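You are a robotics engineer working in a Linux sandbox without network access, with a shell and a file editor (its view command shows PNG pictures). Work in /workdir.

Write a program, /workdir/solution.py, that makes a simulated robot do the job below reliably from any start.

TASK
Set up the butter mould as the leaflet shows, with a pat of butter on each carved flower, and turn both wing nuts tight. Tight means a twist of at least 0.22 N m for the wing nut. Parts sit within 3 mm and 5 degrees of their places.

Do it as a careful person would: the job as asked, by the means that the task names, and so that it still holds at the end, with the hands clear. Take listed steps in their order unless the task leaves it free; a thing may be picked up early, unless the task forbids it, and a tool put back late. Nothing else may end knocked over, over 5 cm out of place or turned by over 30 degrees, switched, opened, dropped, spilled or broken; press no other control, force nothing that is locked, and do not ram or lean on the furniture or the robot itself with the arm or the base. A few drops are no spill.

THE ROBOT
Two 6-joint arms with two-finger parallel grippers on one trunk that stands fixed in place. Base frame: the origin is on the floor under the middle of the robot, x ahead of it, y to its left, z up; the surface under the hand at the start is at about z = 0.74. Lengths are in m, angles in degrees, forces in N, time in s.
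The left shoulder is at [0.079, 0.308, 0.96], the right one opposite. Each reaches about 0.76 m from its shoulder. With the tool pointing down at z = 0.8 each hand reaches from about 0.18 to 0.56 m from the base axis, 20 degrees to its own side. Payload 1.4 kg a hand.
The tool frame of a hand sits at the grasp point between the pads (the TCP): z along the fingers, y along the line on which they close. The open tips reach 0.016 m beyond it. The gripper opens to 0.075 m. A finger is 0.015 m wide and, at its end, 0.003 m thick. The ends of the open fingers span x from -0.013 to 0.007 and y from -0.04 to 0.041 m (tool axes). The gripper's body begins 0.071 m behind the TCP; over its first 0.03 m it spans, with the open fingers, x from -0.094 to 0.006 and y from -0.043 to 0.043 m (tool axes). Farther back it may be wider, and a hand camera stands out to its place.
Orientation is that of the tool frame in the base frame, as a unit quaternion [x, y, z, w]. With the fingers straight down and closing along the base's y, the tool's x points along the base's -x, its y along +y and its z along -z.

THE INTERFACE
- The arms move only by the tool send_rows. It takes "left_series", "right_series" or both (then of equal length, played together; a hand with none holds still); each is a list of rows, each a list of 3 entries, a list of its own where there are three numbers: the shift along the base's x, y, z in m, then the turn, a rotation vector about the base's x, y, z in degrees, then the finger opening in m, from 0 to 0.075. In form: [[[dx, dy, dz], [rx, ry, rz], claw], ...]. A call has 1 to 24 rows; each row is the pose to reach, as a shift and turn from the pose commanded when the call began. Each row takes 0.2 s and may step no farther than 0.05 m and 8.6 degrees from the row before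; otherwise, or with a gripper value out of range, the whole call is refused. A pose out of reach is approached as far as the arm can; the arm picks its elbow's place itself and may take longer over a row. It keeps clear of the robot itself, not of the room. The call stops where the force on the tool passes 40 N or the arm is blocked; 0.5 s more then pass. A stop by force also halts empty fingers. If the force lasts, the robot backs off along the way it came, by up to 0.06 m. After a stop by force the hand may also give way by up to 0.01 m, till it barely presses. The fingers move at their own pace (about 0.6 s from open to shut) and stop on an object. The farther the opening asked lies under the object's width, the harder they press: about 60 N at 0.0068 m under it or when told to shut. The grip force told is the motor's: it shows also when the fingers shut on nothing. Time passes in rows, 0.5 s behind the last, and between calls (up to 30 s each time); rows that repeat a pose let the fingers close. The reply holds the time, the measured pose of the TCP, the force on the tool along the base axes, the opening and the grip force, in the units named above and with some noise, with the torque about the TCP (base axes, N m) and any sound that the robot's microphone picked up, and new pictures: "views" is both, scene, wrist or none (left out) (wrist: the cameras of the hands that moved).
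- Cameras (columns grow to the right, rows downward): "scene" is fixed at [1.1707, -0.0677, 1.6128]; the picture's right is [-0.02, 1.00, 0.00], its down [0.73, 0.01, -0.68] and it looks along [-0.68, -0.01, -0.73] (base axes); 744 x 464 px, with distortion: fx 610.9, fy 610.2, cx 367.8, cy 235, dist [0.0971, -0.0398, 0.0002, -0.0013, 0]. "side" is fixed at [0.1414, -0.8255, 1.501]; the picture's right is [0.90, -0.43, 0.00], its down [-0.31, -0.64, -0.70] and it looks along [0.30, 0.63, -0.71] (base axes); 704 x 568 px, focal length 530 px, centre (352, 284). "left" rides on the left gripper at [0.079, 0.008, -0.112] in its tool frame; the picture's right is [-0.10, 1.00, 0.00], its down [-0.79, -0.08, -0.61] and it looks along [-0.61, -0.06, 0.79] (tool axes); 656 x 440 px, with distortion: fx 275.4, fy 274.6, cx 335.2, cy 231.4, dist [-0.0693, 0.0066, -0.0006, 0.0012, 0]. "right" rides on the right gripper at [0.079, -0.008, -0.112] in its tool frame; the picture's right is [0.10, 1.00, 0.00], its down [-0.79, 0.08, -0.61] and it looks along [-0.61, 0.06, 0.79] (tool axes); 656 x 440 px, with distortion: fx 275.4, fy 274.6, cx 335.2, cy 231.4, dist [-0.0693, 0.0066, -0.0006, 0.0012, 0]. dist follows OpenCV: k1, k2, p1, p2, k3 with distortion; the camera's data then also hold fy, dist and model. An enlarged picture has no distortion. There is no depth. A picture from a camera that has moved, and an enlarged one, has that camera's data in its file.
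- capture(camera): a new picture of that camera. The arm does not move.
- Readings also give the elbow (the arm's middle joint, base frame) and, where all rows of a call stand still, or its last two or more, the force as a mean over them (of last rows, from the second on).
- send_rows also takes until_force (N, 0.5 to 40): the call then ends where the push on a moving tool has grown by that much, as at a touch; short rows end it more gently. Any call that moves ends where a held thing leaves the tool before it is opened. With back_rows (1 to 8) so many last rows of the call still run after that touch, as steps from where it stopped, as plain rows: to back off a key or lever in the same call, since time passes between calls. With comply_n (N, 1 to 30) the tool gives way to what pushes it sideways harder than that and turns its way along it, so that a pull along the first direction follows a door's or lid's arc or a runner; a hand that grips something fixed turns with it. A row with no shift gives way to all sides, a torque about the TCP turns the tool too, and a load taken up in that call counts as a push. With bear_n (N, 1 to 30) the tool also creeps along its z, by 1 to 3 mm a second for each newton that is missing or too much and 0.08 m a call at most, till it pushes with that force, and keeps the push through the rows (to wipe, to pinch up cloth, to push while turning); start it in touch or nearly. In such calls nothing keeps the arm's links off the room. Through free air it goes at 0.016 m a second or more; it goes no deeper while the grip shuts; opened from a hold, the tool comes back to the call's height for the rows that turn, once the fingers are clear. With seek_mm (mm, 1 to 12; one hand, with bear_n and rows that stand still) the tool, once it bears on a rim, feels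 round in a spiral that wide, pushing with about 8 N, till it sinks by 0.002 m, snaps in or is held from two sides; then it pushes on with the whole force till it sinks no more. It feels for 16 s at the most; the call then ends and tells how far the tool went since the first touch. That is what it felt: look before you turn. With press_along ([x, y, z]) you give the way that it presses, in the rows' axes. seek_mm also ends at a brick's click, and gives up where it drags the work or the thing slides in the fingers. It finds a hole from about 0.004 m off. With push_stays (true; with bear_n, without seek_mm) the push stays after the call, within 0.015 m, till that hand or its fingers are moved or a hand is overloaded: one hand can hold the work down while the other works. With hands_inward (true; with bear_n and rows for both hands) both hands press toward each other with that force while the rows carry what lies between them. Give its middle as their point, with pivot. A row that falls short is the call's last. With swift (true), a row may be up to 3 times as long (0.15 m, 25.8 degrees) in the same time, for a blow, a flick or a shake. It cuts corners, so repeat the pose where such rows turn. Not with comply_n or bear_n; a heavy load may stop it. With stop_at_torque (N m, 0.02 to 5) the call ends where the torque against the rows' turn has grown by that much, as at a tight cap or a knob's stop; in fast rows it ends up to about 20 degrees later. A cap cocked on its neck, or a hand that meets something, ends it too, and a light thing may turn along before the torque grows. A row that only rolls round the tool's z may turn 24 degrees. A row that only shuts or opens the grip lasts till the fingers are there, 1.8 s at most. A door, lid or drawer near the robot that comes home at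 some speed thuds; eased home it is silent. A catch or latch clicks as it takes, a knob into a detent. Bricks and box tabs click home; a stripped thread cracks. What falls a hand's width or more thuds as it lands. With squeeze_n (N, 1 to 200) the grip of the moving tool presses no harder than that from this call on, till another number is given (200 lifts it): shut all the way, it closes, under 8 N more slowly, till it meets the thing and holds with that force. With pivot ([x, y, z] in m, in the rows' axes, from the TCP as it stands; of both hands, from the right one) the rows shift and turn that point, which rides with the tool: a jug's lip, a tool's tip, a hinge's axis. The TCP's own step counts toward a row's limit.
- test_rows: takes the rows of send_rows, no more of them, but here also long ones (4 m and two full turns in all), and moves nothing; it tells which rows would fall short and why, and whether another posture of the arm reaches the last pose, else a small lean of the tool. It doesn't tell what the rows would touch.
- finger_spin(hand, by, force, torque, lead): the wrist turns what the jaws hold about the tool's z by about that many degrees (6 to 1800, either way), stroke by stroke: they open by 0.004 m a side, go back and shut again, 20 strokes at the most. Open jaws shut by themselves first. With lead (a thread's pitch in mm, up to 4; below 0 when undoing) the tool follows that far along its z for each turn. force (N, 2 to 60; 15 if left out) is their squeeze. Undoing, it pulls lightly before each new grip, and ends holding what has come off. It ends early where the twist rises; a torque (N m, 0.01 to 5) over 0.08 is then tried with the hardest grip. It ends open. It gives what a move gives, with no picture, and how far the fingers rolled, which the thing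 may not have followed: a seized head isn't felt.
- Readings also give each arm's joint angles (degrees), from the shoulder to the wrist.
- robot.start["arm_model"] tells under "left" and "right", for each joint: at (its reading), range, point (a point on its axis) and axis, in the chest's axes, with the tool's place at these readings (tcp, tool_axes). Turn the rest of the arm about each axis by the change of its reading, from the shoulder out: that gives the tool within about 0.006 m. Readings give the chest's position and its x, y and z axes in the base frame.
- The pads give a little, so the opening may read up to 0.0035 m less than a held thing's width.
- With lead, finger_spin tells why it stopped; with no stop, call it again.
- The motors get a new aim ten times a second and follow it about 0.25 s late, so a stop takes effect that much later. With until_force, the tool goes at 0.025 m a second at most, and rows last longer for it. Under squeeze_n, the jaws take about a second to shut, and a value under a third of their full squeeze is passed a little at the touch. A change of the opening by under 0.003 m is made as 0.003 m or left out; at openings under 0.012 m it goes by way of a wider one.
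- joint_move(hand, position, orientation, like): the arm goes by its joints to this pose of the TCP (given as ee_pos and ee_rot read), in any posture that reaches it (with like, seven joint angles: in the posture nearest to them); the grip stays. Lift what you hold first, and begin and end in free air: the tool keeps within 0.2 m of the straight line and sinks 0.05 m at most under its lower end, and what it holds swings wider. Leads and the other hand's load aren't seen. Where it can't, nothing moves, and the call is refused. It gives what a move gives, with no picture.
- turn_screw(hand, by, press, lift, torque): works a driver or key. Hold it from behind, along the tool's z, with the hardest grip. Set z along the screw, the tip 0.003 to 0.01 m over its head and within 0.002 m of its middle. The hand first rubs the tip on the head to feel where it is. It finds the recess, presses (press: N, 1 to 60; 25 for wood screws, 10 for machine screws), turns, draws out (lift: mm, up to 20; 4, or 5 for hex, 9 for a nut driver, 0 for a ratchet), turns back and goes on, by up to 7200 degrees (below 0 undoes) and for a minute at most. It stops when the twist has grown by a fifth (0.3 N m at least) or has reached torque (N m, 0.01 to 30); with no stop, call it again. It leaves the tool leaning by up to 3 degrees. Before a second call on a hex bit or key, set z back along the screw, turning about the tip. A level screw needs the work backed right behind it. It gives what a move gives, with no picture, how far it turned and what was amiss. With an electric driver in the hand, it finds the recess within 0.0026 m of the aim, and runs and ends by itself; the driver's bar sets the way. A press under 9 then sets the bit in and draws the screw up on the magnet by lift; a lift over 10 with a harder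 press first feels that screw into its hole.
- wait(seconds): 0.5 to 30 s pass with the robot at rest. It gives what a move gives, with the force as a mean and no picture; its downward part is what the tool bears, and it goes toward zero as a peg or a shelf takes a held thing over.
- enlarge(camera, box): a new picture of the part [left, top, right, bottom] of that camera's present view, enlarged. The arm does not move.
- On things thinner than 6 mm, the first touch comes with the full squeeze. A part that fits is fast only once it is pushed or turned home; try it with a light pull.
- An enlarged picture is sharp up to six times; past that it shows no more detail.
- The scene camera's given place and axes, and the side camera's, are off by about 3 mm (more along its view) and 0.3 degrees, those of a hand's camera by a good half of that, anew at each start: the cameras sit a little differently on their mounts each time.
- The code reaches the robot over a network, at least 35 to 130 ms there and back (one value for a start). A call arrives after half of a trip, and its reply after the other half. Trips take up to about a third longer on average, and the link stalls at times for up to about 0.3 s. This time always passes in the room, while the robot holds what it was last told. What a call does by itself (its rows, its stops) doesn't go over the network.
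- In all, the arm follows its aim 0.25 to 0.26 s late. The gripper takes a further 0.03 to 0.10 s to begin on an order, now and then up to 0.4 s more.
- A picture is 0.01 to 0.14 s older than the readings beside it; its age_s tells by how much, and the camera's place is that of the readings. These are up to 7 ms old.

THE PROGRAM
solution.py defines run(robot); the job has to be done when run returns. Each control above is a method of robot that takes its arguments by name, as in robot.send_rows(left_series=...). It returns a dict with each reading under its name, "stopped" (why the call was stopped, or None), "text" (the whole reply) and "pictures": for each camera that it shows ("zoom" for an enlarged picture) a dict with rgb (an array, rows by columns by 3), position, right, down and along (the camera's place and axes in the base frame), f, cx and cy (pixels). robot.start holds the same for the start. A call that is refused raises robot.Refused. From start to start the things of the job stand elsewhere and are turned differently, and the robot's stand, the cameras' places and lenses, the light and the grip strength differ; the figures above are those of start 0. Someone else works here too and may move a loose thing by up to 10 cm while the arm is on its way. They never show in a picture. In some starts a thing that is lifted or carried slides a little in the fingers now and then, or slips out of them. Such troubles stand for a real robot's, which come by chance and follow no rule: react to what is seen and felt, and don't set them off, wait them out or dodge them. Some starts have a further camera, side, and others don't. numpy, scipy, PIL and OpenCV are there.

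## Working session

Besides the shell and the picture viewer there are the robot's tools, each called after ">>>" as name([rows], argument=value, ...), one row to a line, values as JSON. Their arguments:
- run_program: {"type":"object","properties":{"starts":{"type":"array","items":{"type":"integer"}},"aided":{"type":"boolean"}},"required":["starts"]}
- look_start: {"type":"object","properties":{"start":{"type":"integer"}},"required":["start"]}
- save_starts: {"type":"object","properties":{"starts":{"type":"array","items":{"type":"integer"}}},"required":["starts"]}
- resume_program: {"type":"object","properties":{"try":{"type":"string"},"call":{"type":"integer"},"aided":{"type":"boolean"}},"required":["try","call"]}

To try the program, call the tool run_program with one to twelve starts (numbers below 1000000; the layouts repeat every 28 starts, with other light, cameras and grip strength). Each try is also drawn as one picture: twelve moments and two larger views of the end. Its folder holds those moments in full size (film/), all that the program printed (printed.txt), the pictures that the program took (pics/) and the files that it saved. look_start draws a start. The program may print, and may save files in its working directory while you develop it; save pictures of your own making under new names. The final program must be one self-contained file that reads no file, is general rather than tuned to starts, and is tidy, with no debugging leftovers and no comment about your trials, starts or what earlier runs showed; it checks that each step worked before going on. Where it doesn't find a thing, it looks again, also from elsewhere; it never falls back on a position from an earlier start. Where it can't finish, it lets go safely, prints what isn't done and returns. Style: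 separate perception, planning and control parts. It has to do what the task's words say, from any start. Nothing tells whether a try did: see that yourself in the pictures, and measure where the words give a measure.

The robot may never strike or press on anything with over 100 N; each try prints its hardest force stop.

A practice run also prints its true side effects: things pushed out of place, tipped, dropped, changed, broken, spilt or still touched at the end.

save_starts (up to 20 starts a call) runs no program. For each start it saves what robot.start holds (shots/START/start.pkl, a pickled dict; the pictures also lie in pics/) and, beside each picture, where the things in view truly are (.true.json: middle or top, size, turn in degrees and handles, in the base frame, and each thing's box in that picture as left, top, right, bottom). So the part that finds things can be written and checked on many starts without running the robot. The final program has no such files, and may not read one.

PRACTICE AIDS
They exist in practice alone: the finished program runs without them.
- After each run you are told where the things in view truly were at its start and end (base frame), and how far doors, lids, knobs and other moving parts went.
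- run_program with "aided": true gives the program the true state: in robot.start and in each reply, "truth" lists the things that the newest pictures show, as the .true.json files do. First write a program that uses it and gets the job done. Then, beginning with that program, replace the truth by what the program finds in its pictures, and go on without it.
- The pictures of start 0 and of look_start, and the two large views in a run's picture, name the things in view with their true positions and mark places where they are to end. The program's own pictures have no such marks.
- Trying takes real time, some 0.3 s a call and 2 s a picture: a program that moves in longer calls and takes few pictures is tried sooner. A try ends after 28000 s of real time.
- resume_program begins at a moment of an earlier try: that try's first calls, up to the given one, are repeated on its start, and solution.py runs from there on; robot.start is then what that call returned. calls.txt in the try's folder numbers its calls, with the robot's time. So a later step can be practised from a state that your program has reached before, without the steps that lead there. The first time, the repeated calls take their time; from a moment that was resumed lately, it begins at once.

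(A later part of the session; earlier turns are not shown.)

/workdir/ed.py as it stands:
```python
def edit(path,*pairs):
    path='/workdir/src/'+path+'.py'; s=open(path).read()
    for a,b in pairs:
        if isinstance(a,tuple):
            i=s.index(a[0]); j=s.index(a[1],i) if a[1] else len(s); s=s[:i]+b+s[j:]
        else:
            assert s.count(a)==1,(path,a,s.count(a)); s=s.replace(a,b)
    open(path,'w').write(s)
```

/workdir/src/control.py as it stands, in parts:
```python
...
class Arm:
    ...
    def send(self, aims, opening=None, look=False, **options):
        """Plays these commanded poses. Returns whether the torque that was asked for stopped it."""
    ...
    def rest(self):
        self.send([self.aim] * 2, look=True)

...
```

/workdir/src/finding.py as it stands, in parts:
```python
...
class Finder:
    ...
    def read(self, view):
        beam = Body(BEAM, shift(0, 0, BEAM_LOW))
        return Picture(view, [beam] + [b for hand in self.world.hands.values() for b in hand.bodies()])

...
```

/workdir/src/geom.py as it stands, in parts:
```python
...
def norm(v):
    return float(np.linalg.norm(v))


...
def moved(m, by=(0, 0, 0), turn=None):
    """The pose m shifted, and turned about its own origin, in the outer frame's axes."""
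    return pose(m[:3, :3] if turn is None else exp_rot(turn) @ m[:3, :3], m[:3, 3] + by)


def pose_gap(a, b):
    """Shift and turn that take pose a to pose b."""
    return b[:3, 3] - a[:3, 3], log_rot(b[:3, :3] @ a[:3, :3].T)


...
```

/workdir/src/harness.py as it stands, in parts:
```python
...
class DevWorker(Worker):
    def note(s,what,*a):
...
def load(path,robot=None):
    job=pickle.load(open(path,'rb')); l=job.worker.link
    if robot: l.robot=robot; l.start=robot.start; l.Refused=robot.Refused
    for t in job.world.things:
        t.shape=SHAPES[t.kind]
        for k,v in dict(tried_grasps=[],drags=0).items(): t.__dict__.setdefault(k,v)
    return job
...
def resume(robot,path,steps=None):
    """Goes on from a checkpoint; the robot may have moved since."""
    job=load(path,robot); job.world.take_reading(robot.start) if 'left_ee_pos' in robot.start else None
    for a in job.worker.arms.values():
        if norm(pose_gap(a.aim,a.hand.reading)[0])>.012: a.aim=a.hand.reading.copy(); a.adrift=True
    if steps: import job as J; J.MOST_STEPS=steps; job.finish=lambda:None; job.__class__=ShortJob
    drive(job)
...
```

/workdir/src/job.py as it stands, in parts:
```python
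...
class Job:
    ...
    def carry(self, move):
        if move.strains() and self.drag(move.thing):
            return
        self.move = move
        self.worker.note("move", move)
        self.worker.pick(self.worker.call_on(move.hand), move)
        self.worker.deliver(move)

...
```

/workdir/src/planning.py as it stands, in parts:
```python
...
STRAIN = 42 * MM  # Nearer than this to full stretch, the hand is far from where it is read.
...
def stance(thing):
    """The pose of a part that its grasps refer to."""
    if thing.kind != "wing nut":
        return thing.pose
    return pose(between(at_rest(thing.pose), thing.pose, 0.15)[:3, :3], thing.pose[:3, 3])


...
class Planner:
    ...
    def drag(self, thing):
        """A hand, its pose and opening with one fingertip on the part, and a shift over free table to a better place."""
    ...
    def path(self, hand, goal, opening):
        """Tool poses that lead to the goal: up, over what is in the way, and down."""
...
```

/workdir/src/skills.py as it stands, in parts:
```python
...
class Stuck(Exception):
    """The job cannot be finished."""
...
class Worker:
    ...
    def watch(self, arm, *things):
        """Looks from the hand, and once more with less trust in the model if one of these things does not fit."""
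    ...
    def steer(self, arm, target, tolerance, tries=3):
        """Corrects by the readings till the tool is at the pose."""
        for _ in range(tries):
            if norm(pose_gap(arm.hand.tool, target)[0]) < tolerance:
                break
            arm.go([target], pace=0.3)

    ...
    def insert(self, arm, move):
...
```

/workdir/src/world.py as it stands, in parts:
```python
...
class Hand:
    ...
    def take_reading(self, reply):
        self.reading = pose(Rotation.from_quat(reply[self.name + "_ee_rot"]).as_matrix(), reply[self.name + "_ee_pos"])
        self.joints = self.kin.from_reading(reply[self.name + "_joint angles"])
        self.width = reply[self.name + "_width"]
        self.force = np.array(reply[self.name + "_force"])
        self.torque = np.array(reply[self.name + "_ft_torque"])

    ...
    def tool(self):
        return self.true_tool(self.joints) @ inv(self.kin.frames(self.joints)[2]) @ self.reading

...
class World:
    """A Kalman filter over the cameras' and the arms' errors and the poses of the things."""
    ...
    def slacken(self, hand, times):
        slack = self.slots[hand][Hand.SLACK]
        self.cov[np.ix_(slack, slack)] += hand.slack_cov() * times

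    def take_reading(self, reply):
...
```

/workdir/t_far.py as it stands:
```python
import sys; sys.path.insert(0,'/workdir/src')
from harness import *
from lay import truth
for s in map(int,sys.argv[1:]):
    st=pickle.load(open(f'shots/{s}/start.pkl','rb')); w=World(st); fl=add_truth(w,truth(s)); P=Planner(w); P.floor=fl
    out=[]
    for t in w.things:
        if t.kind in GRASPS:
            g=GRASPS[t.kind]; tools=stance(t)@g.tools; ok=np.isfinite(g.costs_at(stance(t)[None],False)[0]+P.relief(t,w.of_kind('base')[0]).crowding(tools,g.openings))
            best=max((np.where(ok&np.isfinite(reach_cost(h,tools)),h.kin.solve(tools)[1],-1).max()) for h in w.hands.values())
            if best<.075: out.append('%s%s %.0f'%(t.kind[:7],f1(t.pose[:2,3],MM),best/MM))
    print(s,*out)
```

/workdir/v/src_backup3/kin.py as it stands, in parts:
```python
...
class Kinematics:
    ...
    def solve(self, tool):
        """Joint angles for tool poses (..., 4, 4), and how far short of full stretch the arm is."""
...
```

```bash
cd /workdir; cp -r src v/src_backup4; python - <<'E'
from ed import edit
edit('planning',(('# Where a fingertip may press','class Relief'),'\n'),(('    def drag(self, thing):','    def vantages'),''),
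 ('''
    def strains(self):
        return self.hand.kin.solve(self.thing.pose @ self.tool)[1] < STRAIN
''',''))
edit('skills',(('    def drag(self, thing, hand','    def let_go'),''))
edit('job',(('    def drag(self, thing):','    def carry'),''),('''        if move.strains() and self.drag(move.thing):
            return
''',''),('''            elif thing in in_way and self.drag(thing):
                return True
''',''),('''        if any(moves):
            self.carry(min(filter(None, moves), key=lambda move: move.cost))
        elif not any(self.drag(t) for t in parts):
            raise Stuck("there is no way to fetch a " + seat.kind)
''','''        if not any(moves):
            raise Stuck("there is no way to fetch a " + seat.kind)
        self.carry(min(filter(None, moves), key=lambda move: move.cost))
'''))
edit('world',('self.seen, self.tried_grasps, self.strikes, self.drags = (0.0, 0.0), [], 0, 0','self.seen, self.tried_grasps, self.strikes = (0.0, 0.0), [], 0'))
E
grep -n -B3 -A3 "class Relief" src/planning.py; python t_far.py $(seq 0 19); cat src/finding.py
```

```text
137-    "wing nut": nut_grasps()}.items()}
138-
139-
140:class Relief:
141-    """How high everything stands on each cell, grown sideways by 2, 6 and 16 mm."""
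142-
143-    def __init__(self, floor, bodies):
0 carved [692.0 129.0] 42
1 carved [692.0 458.0] 63
2
3
4 wing nu[172.1 489.6] -1000
5
6
7
8
9
10 carved [711.0 -362.0] 47
11 carved [764.0 214.0] 16
12
13 carved [676.0 315.0] 15 pressin[666.0 -337.0] 69
14
15 carved [726.0 360.0] 22
16 pressin[757.0 -416.0] -1000
17 carved [746.0 -190.0] 4
18 carved [764.0 393.0] 13 wing nu[675.8 -218.9] 38
19
from world import *

# A wing nut rests standing, lying on its boss, or nodding on the boss's rim and the tops of its wings.
LYING = pose(rot_x(math.pi / 2), UP * 9 * MM)
NODDING = pose(rot_x(123.2 * DEG), UP * 14.1 * MM)

# Ranges of warmth, hue and brightness, all as logarithms and relative to the mat.
TONES = {"mat": ((-0.2, 0.05), (-0.1, 0.1), (-0.45, 0.25)),
         "slate": ((-0.35, 0.04), (-0.15, 0.05), (-1.3, -0.35)),
         "green": ((-0.4, 0.2), (0.35, 9), (-2.5, -0.2)),
         "brown": ((0.15, 0.62), (-0.2, -0.02), (-2, -0.1)),
         "orange": ((0.5, 1.1), (-0.12, 0.01), (-1.5, 0.2)),
         "tan": ((0.42, 0.9), (0.025, 0.12), (-1.5, 0.5)),
         "cream": ((0.22, 0.65), (0.04, 0.2), (-0.7, 0.9)),
         "yellow": ((0.28, 0.95), (0.2, 0.45), (-1, 0.9)),
         "brass": ((0.3, 1.4), (0.13, 0.35), (-1.6, 0.7)),
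         "glint": ((0.14, 0.6), (-0.05, 0.3), (0.2, 2)),
         "paper": ((0.13, 0.75), (-0.15, 0.12), (-1.2, 1.2))}
TONE_SOFTNESS = (0.07, 0.05, 0.2)
BEAM_LOW = 0.79
WORK_AREA = np.array([(0.12, -0.66), (0.95, 0.76)])


class Floor:
    """The table seen from above, in cells: where a part may be put down, and how high unknown things stand."""

    CELL, CORNER, SIZE = 2 * MM, np.array([-0.1, -0.9]), (550, 900)

    def __init__(self):
        self.usable = np.zeros(self.SIZE, bool)
        self.heights = np.full(self.SIZE, TABLE, np.float32)
        self.paint(self.heights, BEAM.corners, BEAM_LOW + BEAM.size[2])

    @classmethod
    def cells(cls, pts):
        at = np.rint((np.asarray(pts)[..., :2] - cls.CORNER) / cls.CELL).astype(int)
        return np.clip(at[..., 0], 0, cls.SIZE[0] - 1), np.clip(at[..., 1], 0, cls.SIZE[1] - 1)

    def shun(self, point):
        i, j = self.cells(point)
        self.usable[max(i - 8, 0):i + 8, max(j - 8, 0):j + 8] = False

    @classmethod
    def paint(cls, image, pts, value):
        cv2.fillConvexPoly(image, cv2.convexHull(np.column_stack(cls.cells(pts)[::-1]).astype(np.int32)), float(value))


def disc(radius):
    return cv2.getStructuringElement(cv2.MORPH_ELLIPSE, (2 * round(radius) + 1,) * 2)


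def table_grid(low, high, cell):
    return np.mgrid[low[0]:high[0]:cell, low[1]:high[1]:cell].transpose(1, 2, 0)


class Picture:
    """A view read for its colours. `covers` are the parts of the robot that may be in it."""

    def __init__(self, view, covers):
        self.view, self.covers, self.tones = view, covers, {}
        logs = np.log(view.smooth + 8) @ np.float32([[1, -0.5, 1 / 3], [0, 1, 1 / 3], [-1, -0.5, 1 / 3]])
        samples = logs[1::3, 1::3]
        self.table = view.on_level(np.mgrid[1:view.height:3, 1:view.width:3][::-1].transpose(1, 2, 0), TABLE)
        self.covered = hidden(view.pose[:3, 3], self.table, covers, 2 * MM).reshape(samples.shape[:2])
        useful = (np.abs(self.table[:, :2] - [0.5, 0]) < [0.3, 0.6]).all(1) & ~self.covered.ravel()
        samples = samples.reshape(-1, 3)[useful if useful.sum() > 200 else slice(None)]
        rank = samples @ [1, 0, -0.2] + np.abs(samples[:, 1] - np.median(samples[:, 1]))
        self.features = logs - np.median(samples[rank <= np.percentile(rank, 25)], axis=0)
        self.features[..., 1] /= np.maximum(self.features[..., 0], 0.3)
        self.features[..., 0] += self.features[..., 2] / 4

    def likeness(self, names):
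        """For each pixel, from 0 to 1, how well it matches one of these tones."""
        for name in set(names) - set(self.tones):
            low, high = np.float32(TONES[name]).T
            beyond = np.maximum(low - self.features, self.features - high) / np.float32(TONE_SOFTNESS)
            self.tones[name] = np.clip(1 - beyond.max(2), 0, 1)
        return np.max([self.tones[name] for name in names], axis=0)

    def open_pixels(self, bodies):
        """1 where neither the robot nor one of these bodies stands before the table."""
        covered = hidden(self.view.pose[:3, 3], self.table, bodies, 2 * MM).reshape(self.covered.shape) | self.covered
        return cv2.resize(1 - covered.astype(np.float32), (self.view.width, self.view.height))

    def lay_out(self, image, grid, height):
        """The image's values over each cell of the grid at this height; 0 out of view."""
        pixel, depth, flat = self.view.project(np.dstack([grid, np.full(grid.shape[:2], TABLE + height)]))
        pixel[(depth < 0.02) | (np.abs(flat) > 1.7).any(-1)] = -9
        return cv2.remap(image, pixel.astype(np.float32), None, cv2.INTER_LINEAR)


class Sighting:
    """A pose of a thing, how well a picture agrees with it (0 to 1), and the share of its outline that is in view."""

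    def __init__(self, looks, where, quality, share):
        self.looks, self.pose, self.quality, self.share = looks, where, quality, share
        self.centre = apply(where, UP * looks.shape.size[2] / 2)
        self.weight = (quality - 0.35) * share


class Looks:
    """How a thing that rests in a certain way is recognised: by its tones at some heights (mm) and by its edges."""

    def __init__(self, shape, layers, turns, rest=np.eye(4), period=math.pi, cell=3):
        self.shape, self.cell, self.yaws = shape, cell * MM, np.arange(turns) * period / turns
        self.layers = [(height * MM, tones.split()) for height, tones in layers]
        self.tones = sorted({tone for _, tones in self.layers for tone in tones})
        self.rest = shift(*-apply(rest, UP * shape.size[2] / 2)[:2], 0) @ rest

    def place(self, xy, yaw):
        return pose(rot_z(yaw), (*xy, TABLE)) @ self.rest

    @functools.cache
    def stencils(self, yaw):
        """The thing's cross-sections at the layers' heights, and a ring round them, as weights about its middle."""
        where = self.place((0, 0), yaw)
        half = (np.ceil(np.abs(apply(where, self.shape.corners)[:, :2]).max(0) / self.cell) + 5) * self.cell
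        grid, cuts = table_grid(-half, half + self.cell / 2, self.cell), []
        for height, _ in self.layers:
            pts = apply(inv(where), np.dstack([grid, np.full(grid.shape[:2], TABLE + height)]))
            cuts.append(np.float32(np.any([(pts @ planes[:, :3].T + planes[:, 3] < self.cell / 4).all(2)
                                           for planes, _ in self.shape.solids], axis=0)))
        ring = cv2.dilate(np.max(cuts, axis=0), disc(4)) - cv2.dilate(np.max(cuts, axis=0), disc(1))
        return [cut / cut.sum() / len(cuts) for cut in cuts] + [-ring / ring.sum()]

    def find(self, picture, known, area=WORK_AREA, count=3):
        """Sightings at the places where the thing's tones fill its shape and stop round it."""
        grid, free = table_grid(*area, self.cell), picture.open_pixels(known)
        laid = [picture.lay_out((picture.likeness(tones) - 0.5) * free, grid, height) for height, tones in self.layers]
        laid.append(np.min(laid, axis=0))
        scores = [sum(cv2.filter2D(layer, -1, stencil, borderType=0) for layer, stencil in zip(laid, self.stencils(yaw)))
                  for yaw in self.yaws]
        best, turn, found = np.max(scores, axis=0), np.argmax(scores, axis=0), []
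        while len(found) < count and best.max() > 0.42:
            at = np.unravel_index(np.argmax(best), best.shape)
            found.append(self.refine(picture, self.place(grid[at], self.yaws[turn[at]]), known))
            best[np.linalg.norm(grid - grid[at], axis=2) < 0.02 + self.shape.size[:2].min() / 3] = 0
        return sorted(found, key=lambda s: -s.weight)

    def refine(self, picture, where, known):
        """The sighting near this pose whose edges fit best."""
        view, body = picture.view, Body(self.shape, where)
        mover, size = Mover(body, apply(where, UP * self.shape.size[2] / 2)), norm(self.shape.size[:2]) / MM
        cov = spread((2.5 + size / 50, 2.5 + size / 50, 0.3), (0.2, 0.2, min(700 / size, 8)))
        if len(visible_edges(view, body, known, picture.covers, 3.0)["pixel"]) < 10:
            return Sighting(self, where, 0.0, 0.0)
        search([view], [body], mover, cov, known, picture.covers, tries=400)
        fit([view], [body], [mover], cov * 3, known, picture.covers, blurs=(1.6, 1.0), spacing=3.0)
        return self.judge(picture, body, known)

    def judge(self, picture, body, known):
        """Whether there are edges on its outline, its tones within and the mat without."""
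        view, eye = picture.view, picture.view.pose[:3, 3]
        e, whole = visible_edges(view, body, known, picture.covers, 3.0), edge_points(view, body, 3.0)
        pixel, normal = e["pixel"][e["rim"]], e["normal"][e["rim"]]
        if len(pixel) < 6:
            return Sighting(self, body.pose, 0.0, 0.0)
        alone = whole["rim"] & ~hidden(eye, apply(body.pose, whole["local"] + whole["lift"]), [body])
        outside = pixel + normal * 3.5
        bare = ~hidden(eye, view.on_level(outside, TABLE), [body, *known, *picture.covers])
        inner = view.colours(pixel - normal * 2.5, picture.likeness(self.tones)).mean()
        outer = (view.colours(outside, picture.likeness(["mat", "slate"]))[bare].sum() + 2) / (bare.sum() + 2)
        on_edges = support(view, body, known, picture.covers)[0]
        return Sighting(self, body.pose, on_edges * min(inner / 0.9, 1) * (0.3 + 0.7 * outer), len(pixel) / alone.sum())


WANTED = [(Looks(SHAPES["base"], [(3, "brown"), (22, "brown")], 24, cell=4), 1),
          (Looks(FULL_RACK, [(4, "green tan"), (25, "tan"), (48, "tan")], 60, period=2 * math.pi, cell=4), 1),
          (Looks(SHAPES["leaflet"], [(1, "paper"), (70, "paper"), (150, "paper")], 48, period=2 * math.pi, cell=8), 1),
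          (Looks(SHAPES["press bar"], [(2, "brown"), (12, "brown")], 45, cell=4), 1),
          (Looks(SHAPES["butter pat"], [(10, "yellow"), (34, "yellow")], 12, shift(0, 0, 8 * MM)), 2),
          (Looks(SHAPES["pressing block"], [(1, "orange"), (9, "orange")], 12), 2),
          (Looks(SHAPES["carved plate"], [(1, "cream tan"), (11, "cream tan")], 12), 2),
          (Looks(SHAPES["wing nut"], [(7.5, "brass glint"), (10.5, "brass glint")], 18, LYING, 2 * math.pi, 2.5), 2)]
UPSET = [Looks(SHAPES["butter pat"], [(2, "yellow"), (26, "yellow")], 12),
         Looks(SHAPES["wing nut"], [(4, "brass glint"), (11, "brass glint")], 12, cell=2.5),
         *(Looks(SHAPES[kind], [(low + 3, "tan"), (low + 45, "tan")], 45, shift(0, 0, low * MM))
           for kind in ("long side", "cross board") for low in (0, 8)),
         *(Looks(SHAPES["wing nut"], [(6, "brass glint"), (12, "brass glint")], 18, rest, 2 * math.pi, 2.5)
           for rest in (LYING @ pose(rot_z(-20 * DEG)), LYING @ pose(rot_z(20 * DEG)), NODDING))]


class Finder:
    """Fills the world with the things that the pictures show."""

    def __init__(self, world):
        self.world, self.pictures, self.sightings, self.found = world, [], [], {}

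    def read(self, view):
        beam = Body(BEAM, shift(0, 0, BEAM_LOW))
        return Picture(view, [beam] + [b for hand in self.world.hands.values() for b in hand.bodies()])

    def missing(self):
        return [looks for looks, count in WANTED if len(self.world.of_kind(looks.shape.name)) < count]

    def is_new(self, sighting):
        """Whether the place of the sighting is not taken by a known thing."""
        def inside(point, body):
            return (np.abs(apply(inv(body.pose), point) - UP * body.shape.size[2] / 2) < body.shape.size / 2 + 8 * MM).all()

        body = Body(sighting.looks.shape, sighting.pose)
        return not any(inside(sighting.centre, t) or inside(t.centre, body) for t in self.world.known
                       if t.kind not in ("board stand", "slate"))

    def adopt(self, sighting, shift_mm):
        thing = Thing(sighting.looks.shape, sighting.pose)
        loose = thing.kind in ("base", "butter pat")
        self.found[thing] = sighting.looks
        return self.world.add(thing, spread((shift_mm, shift_mm, 1.5 if loose else 0.2), (0.3, 0.6 if loose else 0.3, 5)))

    def recognise(self, view, camera):
        """Finds known things in a view whose camera may be well off, and corrects the camera by them."""
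        view.pose = camera.pose
        picture, pairs, found = self.read(view), [], []
        for looks in {looks for t, looks in self.found.items() if view.inside(view.project(t.centre)[0], -20)}:
            for s in looks.find(picture, []):
                twin = min(self.world.of_kind(looks.shape.name), key=lambda t: norm(t.centre - s.centre))
                if s.quality > 0.55 and s.share > 0.8:
                    pairs.append((norm(twin.centre - s.centre) - 0.1 * s.quality, twin, view.project(s.centre)[0]))
        for _, twin, pixel in sorted(pairs, key=lambda row: row[0]):
            if twin not in found and self.world.sight(view, camera, twin, pixel):
                found.append(twin)
        return found

    def take_in(self, view, camera):
        """Fits what is known to the view and adds what it shows beyond doubt."""
        known = self.recognise(view, camera)
        self.world.observe(view, camera, known if len(known) < 3 else None)
        picture = self.read(view)
        for looks in self.missing():
            for sighting in looks.find(picture, self.world.things):
                if sighting.quality > 0.72 and sighting.share > 0.8 and looks in self.missing() and self.is_new(sighting):
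                    self.world.observe(view, camera, [self.adopt(sighting, 25)], rough=False)
                elif sighting.quality > 0.35:
                    self.sightings.append(sighting)
        self.pictures.append(picture)

    def evidence(self, looks, where, known):
        """The weight of all pictures for a thing at this pose, and the pose that fits them together."""
        sightings = [looks.refine(picture, where, known) for picture in self.pictures]
        agreeing = [p for p, s in zip(self.pictures, sightings) if s.weight > 0.05]
        body = Body(looks.shape, max(sightings, key=lambda s: s.weight).pose)
        fit([p.view for p in agreeing], [body], [Mover(body, body.pose[:3, 3])], spread((5, 5, 0.3), (0.2, 0.2, 5)), known)
        return sum(max(s.weight, s.weight / 3) for s in sightings), body.pose

    def settle(self):
        """Drops the things that the pictures taken together do not bear out, and adds those that they do."""
        for thing, looks in list(self.found.items()):
            if self.evidence(looks, thing.pose, [t for t in self.world.things if t is not thing])[0] < 0.3:
                self.world.things.remove(thing)
                del self.found[thing]
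        for looks in self.missing():
            weighed = []
            for s in sorted((s for s in self.sightings if s.looks is looks and self.is_new(s)), key=lambda s: -s.weight)[:8]:
                weighed.append((*self.evidence(looks, s.pose, self.world.things), s))
            for weight, where, s in sorted(weighed, key=lambda row: -row[0]):
                if weight > 0.3 and looks in self.missing() and self.is_new(s):
                    self.adopt(Sighting(looks, where, s.quality, s.share), 4)

    def spot(self, view, thing, reach):
        """The best sighting of a lost thing within this reach of where it was, or None."""
        area = np.clip(thing.centre[:2] + np.outer([-1, 1], [1, 1]) * (reach + norm(thing.shape.size[:2]) / 2), *WORK_AREA)
        picture = self.read(view)
        ways = [looks for looks in [looks for looks, _ in WANTED] + UPSET if looks.shape.name == thing.kind]
        sightings = [s for looks in ways for s in looks.find(picture, self.world.known, area) if self.is_new(s)]
        sightings += [ways[0].refine(picture, where, self.world.known) for where in thing.guesses]
        return max((s for s in sightings if s.share > 0.5), key=lambda s: s.quality, default=None)

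    def add_holders(self):
        """Tells the boards from their stand, and puts the slate under the butter."""
        world = self.world
        for full in world.of_kind(FULL_RACK.name):
            world.things.remove(full)
            for kind, place in [("board stand", np.eye(4))] + RACK_SLOTS:
                thing = world.add(Thing(SHAPES[kind], full.pose @ place), np.zeros((6, 6)))
                world.put(thing, thing.pose, spread((1.5, 0.5, 0.2), (0.5, 0.2, 0.5), thing.pose[:3, :3]), full)
        a, b = (t.pose[:3, 3] for t in world.of_kind("butter pat"))
        if norm(a - b) < 0.1:
            where = pose(rot_z(math.atan2(*(a - b)[1::-1])), (*(a + b)[:2] / 2, TABLE))
            world.add(Thing(SHAPES["slate"], where), spread((3, 3, 0.2), (0.2, 0.2, 2)))

    def floor(self):
        """Maps the bare mat, and carves out of the rest how high it may stand."""
        floor, things = Floor(), self.world.things
        grid = table_grid(Floor.CORNER, Floor.CORNER + (np.array(Floor.SIZE) - 0.5) * Floor.CELL, Floor.CELL)
        mats = [cv2.erode(p.likeness(["mat"]) * p.open_pixels([]), None) for p in self.pictures]
        bare = np.max([p.lay_out(mat, grid, 0) for p, mat in zip(self.pictures, mats)], axis=0) > 0.6
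        other = sum(p.lay_out((1 - p.likeness(["mat", "slate"])) * p.open_pixels(things), grid, 0) for p in self.pictures)
        known = np.zeros(Floor.SIZE, np.uint8)
        for t in things:
            Floor.paint(known, apply(t.pose, t.shape.corners), 1)
        known = cv2.dilate(known, disc(5))
        count, labels = cv2.connectedComponents(cv2.morphologyEx(np.uint8(bare), cv2.MORPH_OPEN, disc(3)))
        mat = np.uint8(np.isin(labels, labels[(cv2.dilate(known, disc(3)) > 0) & (labels > 0)]))
        table = np.zeros(Floor.SIZE, np.uint8)
        Floor.paint(table, grid[mat > 0], 1)
        standing = cv2.morphologyEx(np.uint8(~bare & (other > 1.5)) & table & (1 - known), cv2.MORPH_OPEN, disc(4)) > 0
        floor.usable = (cv2.morphologyEx(mat | known, cv2.MORPH_CLOSE, disc(8)) & table > 0) & ~standing
        for height in np.arange(0.01, 0.3, 0.015):
            floor.heights[standing] = np.maximum(floor.heights[standing], TABLE + height)
            cells = grid[standing]
            cells = np.resize(cells, (len(cells) // 500 + 1, 500, 2))
            clear = np.max([p.lay_out(mat, cells, height) for p, mat in zip(self.pictures, mats)], axis=0) > 0.6
            standing[standing] = ~clear.ravel()[:standing.sum()]
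        return floor
```

```bash
cd /workdir; cat t_cmd.py; ls runs | tail -12; python t_cmd.py 042_start18 left 118 140; cat runs/044_start18/log.txt | cut -c1-220 | tail -30
```

```text
import sys,pickle,numpy as np
from scipy.spatial.transform import Rotation as R
d,h,a,b=sys.argv[1],sys.argv[2],int(sys.argv[3]),int(sys.argv[4])
st=pickle.load(open(f'runs/{d}/start.pkl','rb'))
p=np.array(st[h+'_ee_pos']); r=R.from_quat(st[h+'_ee_rot'])
for n in range(1,b+1):
    k,kw,rep=pickle.load(open(f'runs/{d}/rec/{n:03d}.pkl','rb'))
    if k!='send_rows' or h+'_series' not in kw: continue
    row=kw[h+'_series'][-1]; p=p+row[0]; r=R.from_rotvec(row[1],degrees=True)*r
    m=np.array(rep[h+'_ee_pos']); mr=R.from_quat(rep[h+'_ee_rot'])
    extra=[l[:150] for l in rep['text'].split('\n') if 'reach' in l or 'stopped' in l or 'short' in l]
    if n>=a: print(n,len(kw[h+'_series']),'cmd',np.round(p*1000).astype(int),'meas-cmd',np.round((m-p)*1000,1),np.round((mr*r.inv()).as_rotvec(degrees=True),1),'elbow',rep[h+'_joint angles'][3],extra)
    if rep['stopped']: p,r=m,mr
039_start17
039_start5
040_start0
041_start0
041_start4
042_start13
042_start16
042_start18
042_start4
043_start18
044_start18
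045_start18
118 2 cmd [356 216 816] meas-cmd [ 0.8 -0.3 -2.7] [ 0.2 -0.1  0.5] elbow 122.9 []
120 7 cmd [357 216 895] meas-cmd [-0.5  0.6 -2.4] [0.1 0.5 0.1] elbow 112.9 []
123 22 cmd [744 393 805] meas-cmd [ -4.6  -0.  -14. ] [-0.3  1.9  0.2] elbow 14.7 []
124 2 cmd [744 393 805] meas-cmd [ -4.4  -0.1 -14.2] [-0.3  1.8  0.2] elbow 14.8 []
125 9 cmd [744 394 760] meas-cmd [ -5.6  -0.7 -15.8] [-0.1  1.5 -0.2] elbow 17.1 []
126 2 cmd [744 394 760] meas-cmd [ -7.   -1.  -18.8] [-0.1  1.9 -0.2] elbow 17.6 []
127 9 cmd [751 393 768] meas-cmd [-3.1  0.3 -6.1] [-0.2  0.6 -0.1] elbow 18.0 []
128 12 cmd [746 392 745] meas-cmd [-2.3 -1.4 -4.6] [ 0.1  0.3 -0. ] elbow 19.2 []
129 7 cmd [744 392 743] meas-cmd [-1.2 -0.9 -0.8] [ 0.3  0.1 -0. ] elbow 19.0 []
130 7 cmd [744 391 743] meas-cmd [-0.4 -0.4 -0.1] [ 0.2 -0.1  0.2] elbow 20.1 []
131 7 cmd [744 391 743] meas-cmd [-0.2 -0.1  0.1] [ 0.1 -0.1 -0.1] elbow 19.3 []
132 12 cmd [745 391 786] meas-cmd [ 3.5  0.4 11.2] [ 0.2 -1.2 -0.1] elbow 17.4 []
133 17 cmd [241 450 966] meas-cmd [ -6.4  -6.8 -11.1] [-1.6  1.6  0.1] elbow 104.5 ['stopped in row 17 (left hand): the arm was blocked; the commanded pose is now the measured one']
[129 371s] grasp miss [4.1 -0.1 5.6] [0.0 -0.6 -0.0]
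[130 373s] press [-1.9  0.3  2. ] [ 3.6  0.5 -1. ]
[131 377s] press [ 1.  -0.5 -0.4] [ 0.4  1.3 -9.8]
CK 132 46s real 3s cpu
[133 383s] spot carved plate was [702.4 339.1 739.9] ('q 0.97 share 1.00', '[771.6 380.0 739.9]', 85, 0) [([0.761, 0.392, 0.746], -94.0, 0), ([0.469, -0.377, 0.746], 41.0, 0)]
CK 133 51s real 4s cpu
[133 383s] drag carved plate left 70.0 0.07 [-77.9 -45.    0. ]
[136 392s] grasp miss [-1.0 -0.6 -1.1] [0.0 0.2 -0.2]
[137 394s] press [0.3 0.5 2.3] [ 2.8 -1.9 -1.2]
[138 397s] press [ 0.9  0.4 -1.2] [ -1.4   2.1 -10.3]
CK 139 73s real 6s cpu
[140 403s] spot carved plate was [697.9 335.8 740.1] ('q 0.99 share 1.00', '[769.5 378.5 739.8]', 85, 0) [([0.758, 0.391, 0.746], -95.0, 0), ([0.469, -0.377, 0.746], 41.0, 0)]
CK 140 78s real 7s cpu
[140 403s] drag carved plate left 70.0 0.07 [-77.9 -45.    0. ]
[143 412s] grasp miss [-0.8 0.5 1.3] [-0.2 -0.2 0.3]
[144 414s] press [-1.1  0.1  1.2] [ 1.7  0.4 -0.5]
[145 418s] press [ 1.8 -0.2 -0.7] [-0.9 -0.3 -8.5]
CK 146 100s real 10s cpu
[147 424s] spot carved plate was [694.7 334.5 739.9] ('q 1.00 share 1.00', '[766.3 376.6 739.6]', 85, 0) [([0.753, 0.389, 0.746], -95.0, 0), ([0.469, -0.377, 0.746], 41.0, 0)]
CK 147 106s real 10s cpu
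[147 424s] === move carved plate left cost 11.8 lean 54 w 66 [766.3 376.6 739.6] -> [560.0 -60.0 740.0] False rough
[149 434s] look l carve 0.79/123 | bad: ['leafl']
[153 449s] grasp miss [-0.4 0.8 0.6] [-0.2 -0.4 0.3]
[154 451s] width 65.1 66.0
[155 455s] look l carve 0.91/58 | bad: ['leafl']
  [156] > left hand out of reach, approached as far as the arm can: row 5 (row 5: the arm is stretched; short by 0.013 m and 0.0 degrees)
[156] TROUBLE a pose is out of reach
CK 156 149s real 12s cpu
Trouble: a pose is out of reach
STUCK too many tries have failed
```

```bash
cd /workdir; python - <<'E'
import sys; sys.path.insert(0,'src')
from harness import *
st=pickle.load(open('shots/18/start.pkl','rb')); w=World(st)
k=w.hands['left'].kin; print(k.low/DEG,k.high/DEG,k.upper,k.fore,k.neck,k.wrist,k.offset)
E
grep -h "out of reach" runs/04[2-5]_start18/log.txt | cut -c1-330 | sort | uniq | head -12; grep -n "=== move\|TROUBLE\|grasp miss\|width" runs/042_start18/log.txt | sed -n 1,60p | cut -c1-170
```

```text
[-173.   -88.   -11.8  -74.3  -88.  -118. ] [148.  118.  161.2 101.7  88.  118. ] 0.26400736732144414 0.25219829499820173 0.07395786538095564 [-0.   0.  -0.2] 0.019980490484470093
  [156] > left hand out of reach, approached as far as the arm can: row 5 (row 5: the arm is stretched; short by 0.013 m and 0.0 degrees)
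Trouble: a pose is out of reach
[156] TROUBLE a pose is out of reach
2:[11 66s] === move wing nut left cost 5.3 lean -38 w 46 [386.8 -19.6 749.0] -> [320.0 440.0 741.9] False 
3:[14 87s] grasp miss [-0.2 1.1 -0.4] [-0.1 -0.3 -0.3]
4:[15 89s] width 44.8 46.0
7:[21 103s] === move pressing block right cost 3.5 lean 30 w 20 [397.3 143.1 740.5] -> [360.0 -460.0 740.0] False 
8:[28 121s] grasp miss [1.4 -1.0 -0.4] [-0.1 -0.1 -0.1]
9:[29 122s] width 20.4 20.4
12:[35 137s] === move wing nut right cost 8.6 lean 48 w 46 [678.9 -224.2 748.9] -> [320.0 -560.0 749.0] False 
16:[38 146s] grasp miss [0.8 -1.6 -0.3] [0.4 -0.0 -0.5]
17:[39 149s] width 44.8 46.0
21:[45 164s] === move wing nut right cost 8.6 lean 20 w 20 [319.9 -561.0 748.7] -> [520.0 -460.0 749.0] False rough
22:[48 173s] grasp miss [1.0 0.5 -0.6] [-0.1 -0.4 -0.2]
23:[49 179s] width 13.3 20.0
27:[54 190s] === move wing nut right cost 8.2 lean 20 w 20 [523.2 -457.1 749.8] -> [520.0 -460.0 749.0] False rough
28:[57 197s] grasp miss [0.6 -0.2 0.0] [-0.1 -0.2 -0.7]
29:[58 203s] width 13.3 20.0
32:[63 212s] === move wing nut right cost 8.2 lean 20 w 20 [522.2 -455.6 749.1] -> [520.0 -460.0 749.0] False rough
34:[66 219s] grasp miss [0.1 -0.2 -0.1] [0.0 -0.1 -0.1]
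35:[67 224s] width 14.4 20.0
38:[72 233s] === move wing nut right cost 8.2 lean 20 w 20 [523.3 -455.1 749.7] -> [520.0 -460.0 749.0] False rough
40:[75 240s] grasp miss [0.4 0.1 -0.2] [-0.0 -0.3 0.2]
41:[76 246s] width 13.3 20.0
44:[81 254s] === move wing nut right cost 8.2 lean 20 w 20 [522.9 -453.4 749.3] -> [520.0 -460.0 749.0] False rough
45:[84 261s] grasp miss [1.6 -1.4 0.2] [-0.3 -0.1 -0.3]
46:[85 266s] width 12.9 20.0
49:[90 275s] === move wing nut right cost 8.2 lean 20 w 20 [522.8 -455.1 749.4] -> [520.0 -460.0 749.0] False rough
52:[93 282s] grasp miss [0.5 -1.3 -0.1] [-0.3 -0.1 -0.1]
53:[94 287s] width 15.2 20.0
54:[95] TROUBLE the part has left the fingers
59:[98 294s] === move wing nut right cost 8.2 lean 35 w 20 [523.0 -449.4 748.9] -> [520.0 -460.0 749.0] False rough
61:[101 302s] grasp miss [-0.5 -0.2 0.3] [-0.2 0.2 -0.1]
62:[102 305s] width 13.3 20.0
65:[114 331s] width 15.5 16
66:[116 335s] width 15.5 16
69:[121 346s] === move carved plate left cost 8.1 lean 54 w 66 [773.1 381.5 739.9] -> [560.0 -40.0 740.0] False rough
74:[130 372s] grasp miss [-25.6 -4.2 -0.7] [0.0 0.0 0.1]
75:[130] TROUBLE the hand does not get to the carved plate
78:[132 376s] === move carved plate right cost 0.0 lean 10 w 46 [466.6 -384.0 740.0] -> [370.6 47.6 764.2] True 
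82:[133] TROUBLE stopped in row 17 (left hand): the arm was blocked; the commanded pose is now the measured one
85:[133 383s] === move carved plate right cost 0.0 lean 10 w 46 [466.6 -384.0 740.0] -> [370.6 47.6 764.2] True 
91:[137 392s] grasp miss [0.2 -0.3 0.0] [-0.0 0.2 -0.1]
93:[138 394s] width 45.1 46.0
```

```bash
cd /workdir; python - <<'E'
from ed import edit
edit('world',('''        """The joint readings at which the tool truly has this pose, as far as their ranges allow."""''',
'''        """The joint readings at which the tool truly has this pose, within their ranges and short of a straight elbow."""'''),
('''        return np.clip(read, self.kin.low + 1.5 * DEG, self.kin.high - 1.5 * DEG)''',
'''        return np.clip(read, np.maximum(self.kin.low + 1.5 * DEG, self.BENT), self.kin.high - 1.5 * DEG)'''),
('''    PLAY = np''','''    BENT = np.array([-180, -180, 15, -180, -180, -180]) * DEG
    PLAY = np'''))
edit('control',('''    def grip(self, opening, rows=1''','''    def nudge(self, by):
        """Shifts the aim, also beyond the arm's reach, and lets the hand come to rest."""
        self.adrift = True
        with contextlib.suppress(FellShort):
            self.send([moved(self.aim, by * min(1.0, 0.02 / norm(by)))])
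        self.world.take_reading(self.link.wait(seconds=3))
        self.picture = None

    def grip(self, opening, rows=1'''))
edit('skills',('''    def pick(self, arm, move):''','''    def stretch(self, arm, thing, grasp):
        """Corrects by eye at the end of the arm's reach, where the readings tell little."""
        for _ in range(5):
            miss = pose_gap(arm.hand.tool, stance(thing) @ grasp)[0]
            self.note("miss", miss / MM, arm.hand.joints[2] / DEG)
            if norm(miss) < 4 * MM:
                break
            arm.nudge(miss)
            self.world.slacken(arm.hand, 30)
            self.watch(arm, thing)

    def pick(self, arm, move):'''),
('''        self.steer(arm, tool(0), (4 if touching else 1.5) * MM)
''','''        strained = hand.joints[2] < CREEPS_BELOW
        if strained:
            self.stretch(arm, thing, move.tool)
        else:
            self.steer(arm, tool(0), (4 if touching else 1.5) * MM)
'''))
E
cat > solution.py <<'E'
import sys; sys.path.insert(0,'/workdir/src')
from harness import *
import harness
def run(robot):
    harness.VERB=True
    resume(robot,'/workdir/runs/042_start18/ck/121.pkl',1)
E
grep -n "contextlib" src/*.py | head
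```

```text
src/control.py:132:        with contextlib.suppress(FellShort):
src/geom.py:1:import contextlib
src/harness.py:110:    import contextlib, traceback
src/harness.py:111:    with open('log.txt','w',buffering=1) as f, contextlib.redirect_stdout(f):
src/skills.py:267:            with contextlib.suppress(FellShort):
```

>>> resume_program(try="042_start18", call=121, aided=true)

```text
start 18: the program ran to its end; ended at 360 s after 4 calls; force stops 1, the hardest at 40 N; side effects: none; picture: runs/046_start18/film.png
truly, at the start (base frame, m): mould base middle [0.512, 0.038, 0.8], turned -89.0 degrees; long side middle [0.414, 0.437, 0.776], turned 31.0 degrees; long side middle [0.44, 0.394, 0.776], turned 31.0 degrees; cross board middle [0.466, 0.351, 0.773], turned 31.0 degrees; cross board middle [0.492, 0.309, 0.773], turned 31.0 degrees; cross board middle [0.518, 0.266, 0.773], turned 31.0 degrees; carved plate middle [0.764, 0.393, 0.746], turned -94.0 degrees; butter pat middle [0.461, -0.181, 0.762], turned -6.0 degrees; pressing block middle [0.389, 0.146, 0.756], turned -139.0 degrees; carved plate middle [0.469, -0.377, 0.746], turned 41.0 degrees; butter pat middle [0.453, -0.266, 0.762], turned -6.0 degrees; pressing block middle [0.687, -0.345, 0.756], turned 83.0 degrees; press bar middle [0.351, -0.214, 0.747], turned 95.0 degrees; wing nut middle [0.372, -0.014, 0.749], turned -106.0 degrees; wing nut middle [0.685, -0.212, 0.749], turned 127.0 degrees; butter slate middle [0.457, -0.224, 0.744], turned -96.0 degrees
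truly, at the end (base frame, m): mould base middle [0.365, 0.092, 0.8], turned -90.0 degrees; long side middle [0.414, 0.437, 0.776], turned 31.0 degrees; long side middle [0.44, 0.394, 0.776], turned 31.0 degrees; cross board middle [0.466, 0.351, 0.773], turned 31.0 degrees; cross board middle [0.492, 0.309, 0.773], turned 31.0 degrees; cross board middle [0.518, 0.266, 0.773], turned 31.0 degrees; carved plate middle [0.764, 0.393, 0.746], turned -94.0 degrees; butter pat middle [0.461, -0.181, 0.762], turned -6.0 degrees; pressing block middle [0.359, -0.459, 0.756], turned -160.0 degrees; carved plate middle [0.469, -0.377, 0.746], turned 41.0 degrees; butter pat middle [0.453, -0.266, 0.762], turned -6.0 degrees; pressing block middle [0.687, -0.345, 0.756], turned 83.0 degrees; press bar middle [0.351, -0.214, 0.747], turned 95.0 degrees; wing nut middle [0.312, 0.445, 0.751], turned 39.0 degrees; wing nut middle [0.524, -0.432, 0.749], turned 170.0 degrees; board stand middle [0.466, 0.351, 0.75], turned -59.0 degrees
calls 125 troubles 1 ['STUCK too many tries have failed'] STUCK too many tries have failed
```

```bash
cd /workdir; cut -c1-250 runs/046_start18/log.txt; cat runs/046_start18/calls.txt | tail -8; python - <<'E'
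import pickle
for n in range(122,126):
    k,kw,r=pickle.load(open(f'/workdir/runs/046_start18/rec/{n}.pkl','rb')); print(n,k,{a:(len(b),b[-1]) if isinstance(b,list) else b for a,b in kw.items()},r['left_ee_pos'],r['left_joint angles'],r['left_force'],r['right_ee_pos'])
E
```

```text
[121 346s] === move carved plate left cost 12.2 lean 54 w 66 [773.1 381.5 739.9] -> [560.0 -60.0 740.0] False rough
[124 359s] look l carve 0.78/79 | bad: ['leafl']
  [125] STOP stopped in row 5 (left hand): the force on the tool passed its limit at 40 N (the readings are from after the stop); the commanded pose is now the measured one
  [125] > stops so far: 1, the hardest at 40 N
  [125] > stopped in row 5 (left hand): the force on the tool passed its limit at 40 N (the readings are from after the stop); the commanded pose is now the measured one
[125] TROUBLE stopped in row 5 (left hand): the force on the tool passed its limit at 40 N (the readings are from after the stop); the commanded pose is now the measured one
CK 125 455s real 2s cpu
Trouble: stopped in row 5 (left hand): the force on the tool passed its limit at 40 N (the readings are from after the stop); the commanded pose is now the measured one
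STUCK too many tries have failed
118 340.6 s send_rows
119 341.8 s send_rows
120 343.8 s send_rows
121 346.4 s send_rows
122 350.7 s send_rows
123 356.1 s send_rows
124 358.6 s send_rows
125 360.3 s send_rows
122 send_rows {'left_series': (15, [[-0.11347404308201414, 0.238199755511921, 0.0862059393853577], [-3.3540255503414347, 15.770517936024257, 42.04380752536875], 0.045]), 'right_series': (15, [[-0.1021049365964708, -0.4342189202044575, 0.07458836817824754], [-1.211327879455004, 33.94929165113607, -57.91120610543626], 0.045])} [0.2432, 0.4535, 0.981] [-39.4, 6.1, 0.0, 98.8, 79.3, 88.3, -9.6] [0.1, -0.4, -0.4] [0.2547, -0.4574, 0.9784]
123 send_rows {'left_series': (24, [[0.4710367794329347, -0.06729556308978368, -0.23175238859058844], [9.122844190619544, -47.55626929866544, -29.860275469852038], 0.075])} [0.7162, 0.3875, 0.7527] [-10.3, 83.4, 0.0, 27.9, 25.9, 77.1, -8.2] [4.0, 0.6, -0.3] [0.2548, -0.4575, 0.9785]
124 send_rows {'left_series': (9, [[0.0, 0.0, 0.0], [0.0, 0.0, 0.0], 0.075]), 'views': 'wrist'} [0.7161, 0.3875, 0.7525] [-10.3, 83.4, 0.0, 28.0, 25.9, 77.1, -8.2] [2.0, 0.6, 0.4] [0.2549, -0.4575, 0.9785]
125 send_rows {'left_series': (18, [[-0.04609212125105189, -7.750684036733624e-05, -0.09918915705239562], [-1.522264755587379, 10.286967122270582, 1.3240260656071314], 0.075]), 'views': 'wrist'} [0.7091, 0.3876, 0.7478] [-10.4, 84.6, 0.0, 25.5, 29.5, 77.2, -8.1] [2.4, 1.0, 0.8] [0.255, -0.4578, 0.9785]
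```

View /workdir/runs/046_start18/film.png

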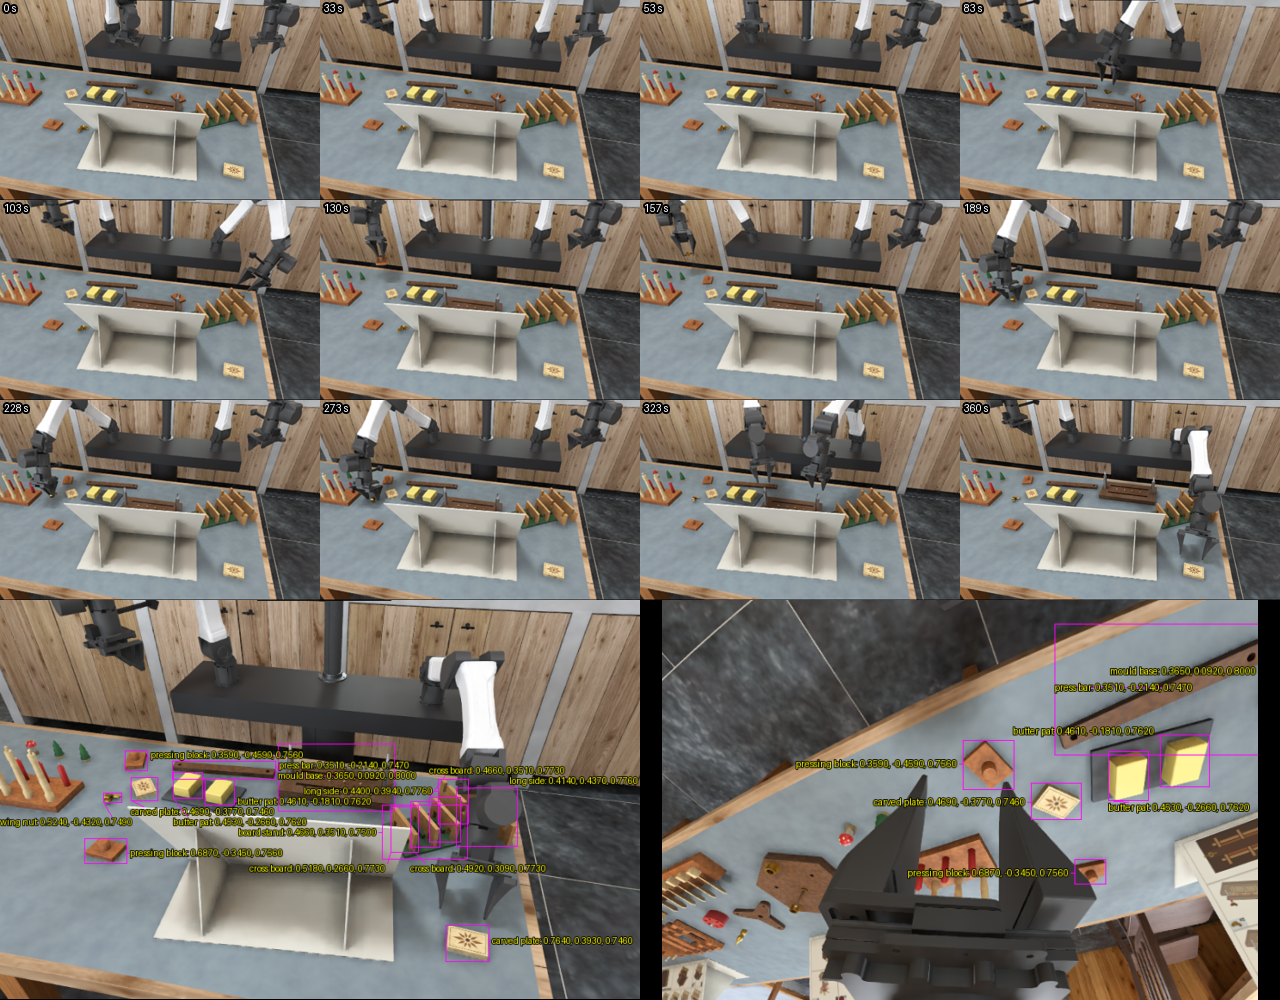

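```bash
cd /workdir; python - <<'E'
from ed import edit
edit('world',
('''        return np.clip(read, np.maximum(self.kin.low + 1.5 * DEG, self.BENT), self.kin.high - 1.5 * DEG)''',
'''        read += np.array([0, -0.49, 1, -0.51, 0, 0]) * max(0.0, self.LEAST_BEND - read[2])
        return np.clip(read, self.kin.low + 1.5 * DEG, self.kin.high - 1.5 * DEG)'''),
('''    BENT = np.array([-180, -180, 15, -180, -180, -180]) * DEG
''','''    LEAST_BEND = 15 * DEG
'''))
E
```

```text
(no output)
```

>>> resume_program(try="042_start18", call=121, aided=true)

```text
start 18: the program ran to its end; ended at 389 s after 20 calls; force stops 0; side effects: none; picture: runs/047_start18/film.png
truly, at the start (base frame, m): mould base middle [0.512, 0.038, 0.8], turned -89.0 degrees; long side middle [0.414, 0.437, 0.776], turned 31.0 degrees; long side middle [0.44, 0.394, 0.776], turned 31.0 degrees; cross board middle [0.466, 0.351, 0.773], turned 31.0 degrees; cross board middle [0.492, 0.309, 0.773], turned 31.0 degrees; cross board middle [0.518, 0.266, 0.773], turned 31.0 degrees; carved plate middle [0.764, 0.393, 0.746], turned -94.0 degrees; butter pat middle [0.461, -0.181, 0.762], turned -6.0 degrees; pressing block middle [0.389, 0.146, 0.756], turned -139.0 degrees; carved plate middle [0.469, -0.377, 0.746], turned 41.0 degrees; butter pat middle [0.453, -0.266, 0.762], turned -6.0 degrees; pressing block middle [0.687, -0.345, 0.756], turned 83.0 degrees; press bar middle [0.351, -0.214, 0.747], turned 95.0 degrees; wing nut middle [0.372, -0.014, 0.749], turned -106.0 degrees; wing nut middle [0.685, -0.212, 0.749], turned 127.0 degrees; butter slate middle [0.457, -0.224, 0.744], turned -96.0 degrees
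truly, at the end (base frame, m): mould base middle [0.365, 0.092, 0.8], turned -90.0 degrees; long side middle [0.414, 0.437, 0.776], turned 31.0 degrees; long side middle [0.44, 0.394, 0.776], turned 31.0 degrees; cross board middle [0.466, 0.351, 0.773], turned 31.0 degrees; cross board middle [0.492, 0.309, 0.773], turned 31.0 degrees; cross board middle [0.518, 0.266, 0.773], turned 31.0 degrees; carved plate middle [0.764, 0.393, 0.746], turned -94.0 degrees; butter pat middle [0.461, -0.181, 0.762], turned -6.0 degrees; pressing block middle [0.359, -0.459, 0.756], turned -160.0 degrees; carved plate middle [0.469, -0.377, 0.746], turned 41.0 degrees; butter pat middle [0.453, -0.266, 0.762], turned -6.0 degrees; pressing block middle [0.687, -0.345, 0.756], turned 83.0 degrees; press bar middle [0.351, -0.214, 0.747], turned 95.0 degrees; wing nut middle [0.524, -0.432, 0.749], turned 170.0 degrees; board stand middle [0.466, 0.351, 0.75], turned -59.0 degrees; little fir middle [0.38, -0.59, 0.767], turned -90.0 degrees
calls 141 troubles 1 ['STUCK too many tries have failed'] STUCK too many tries have failed
```

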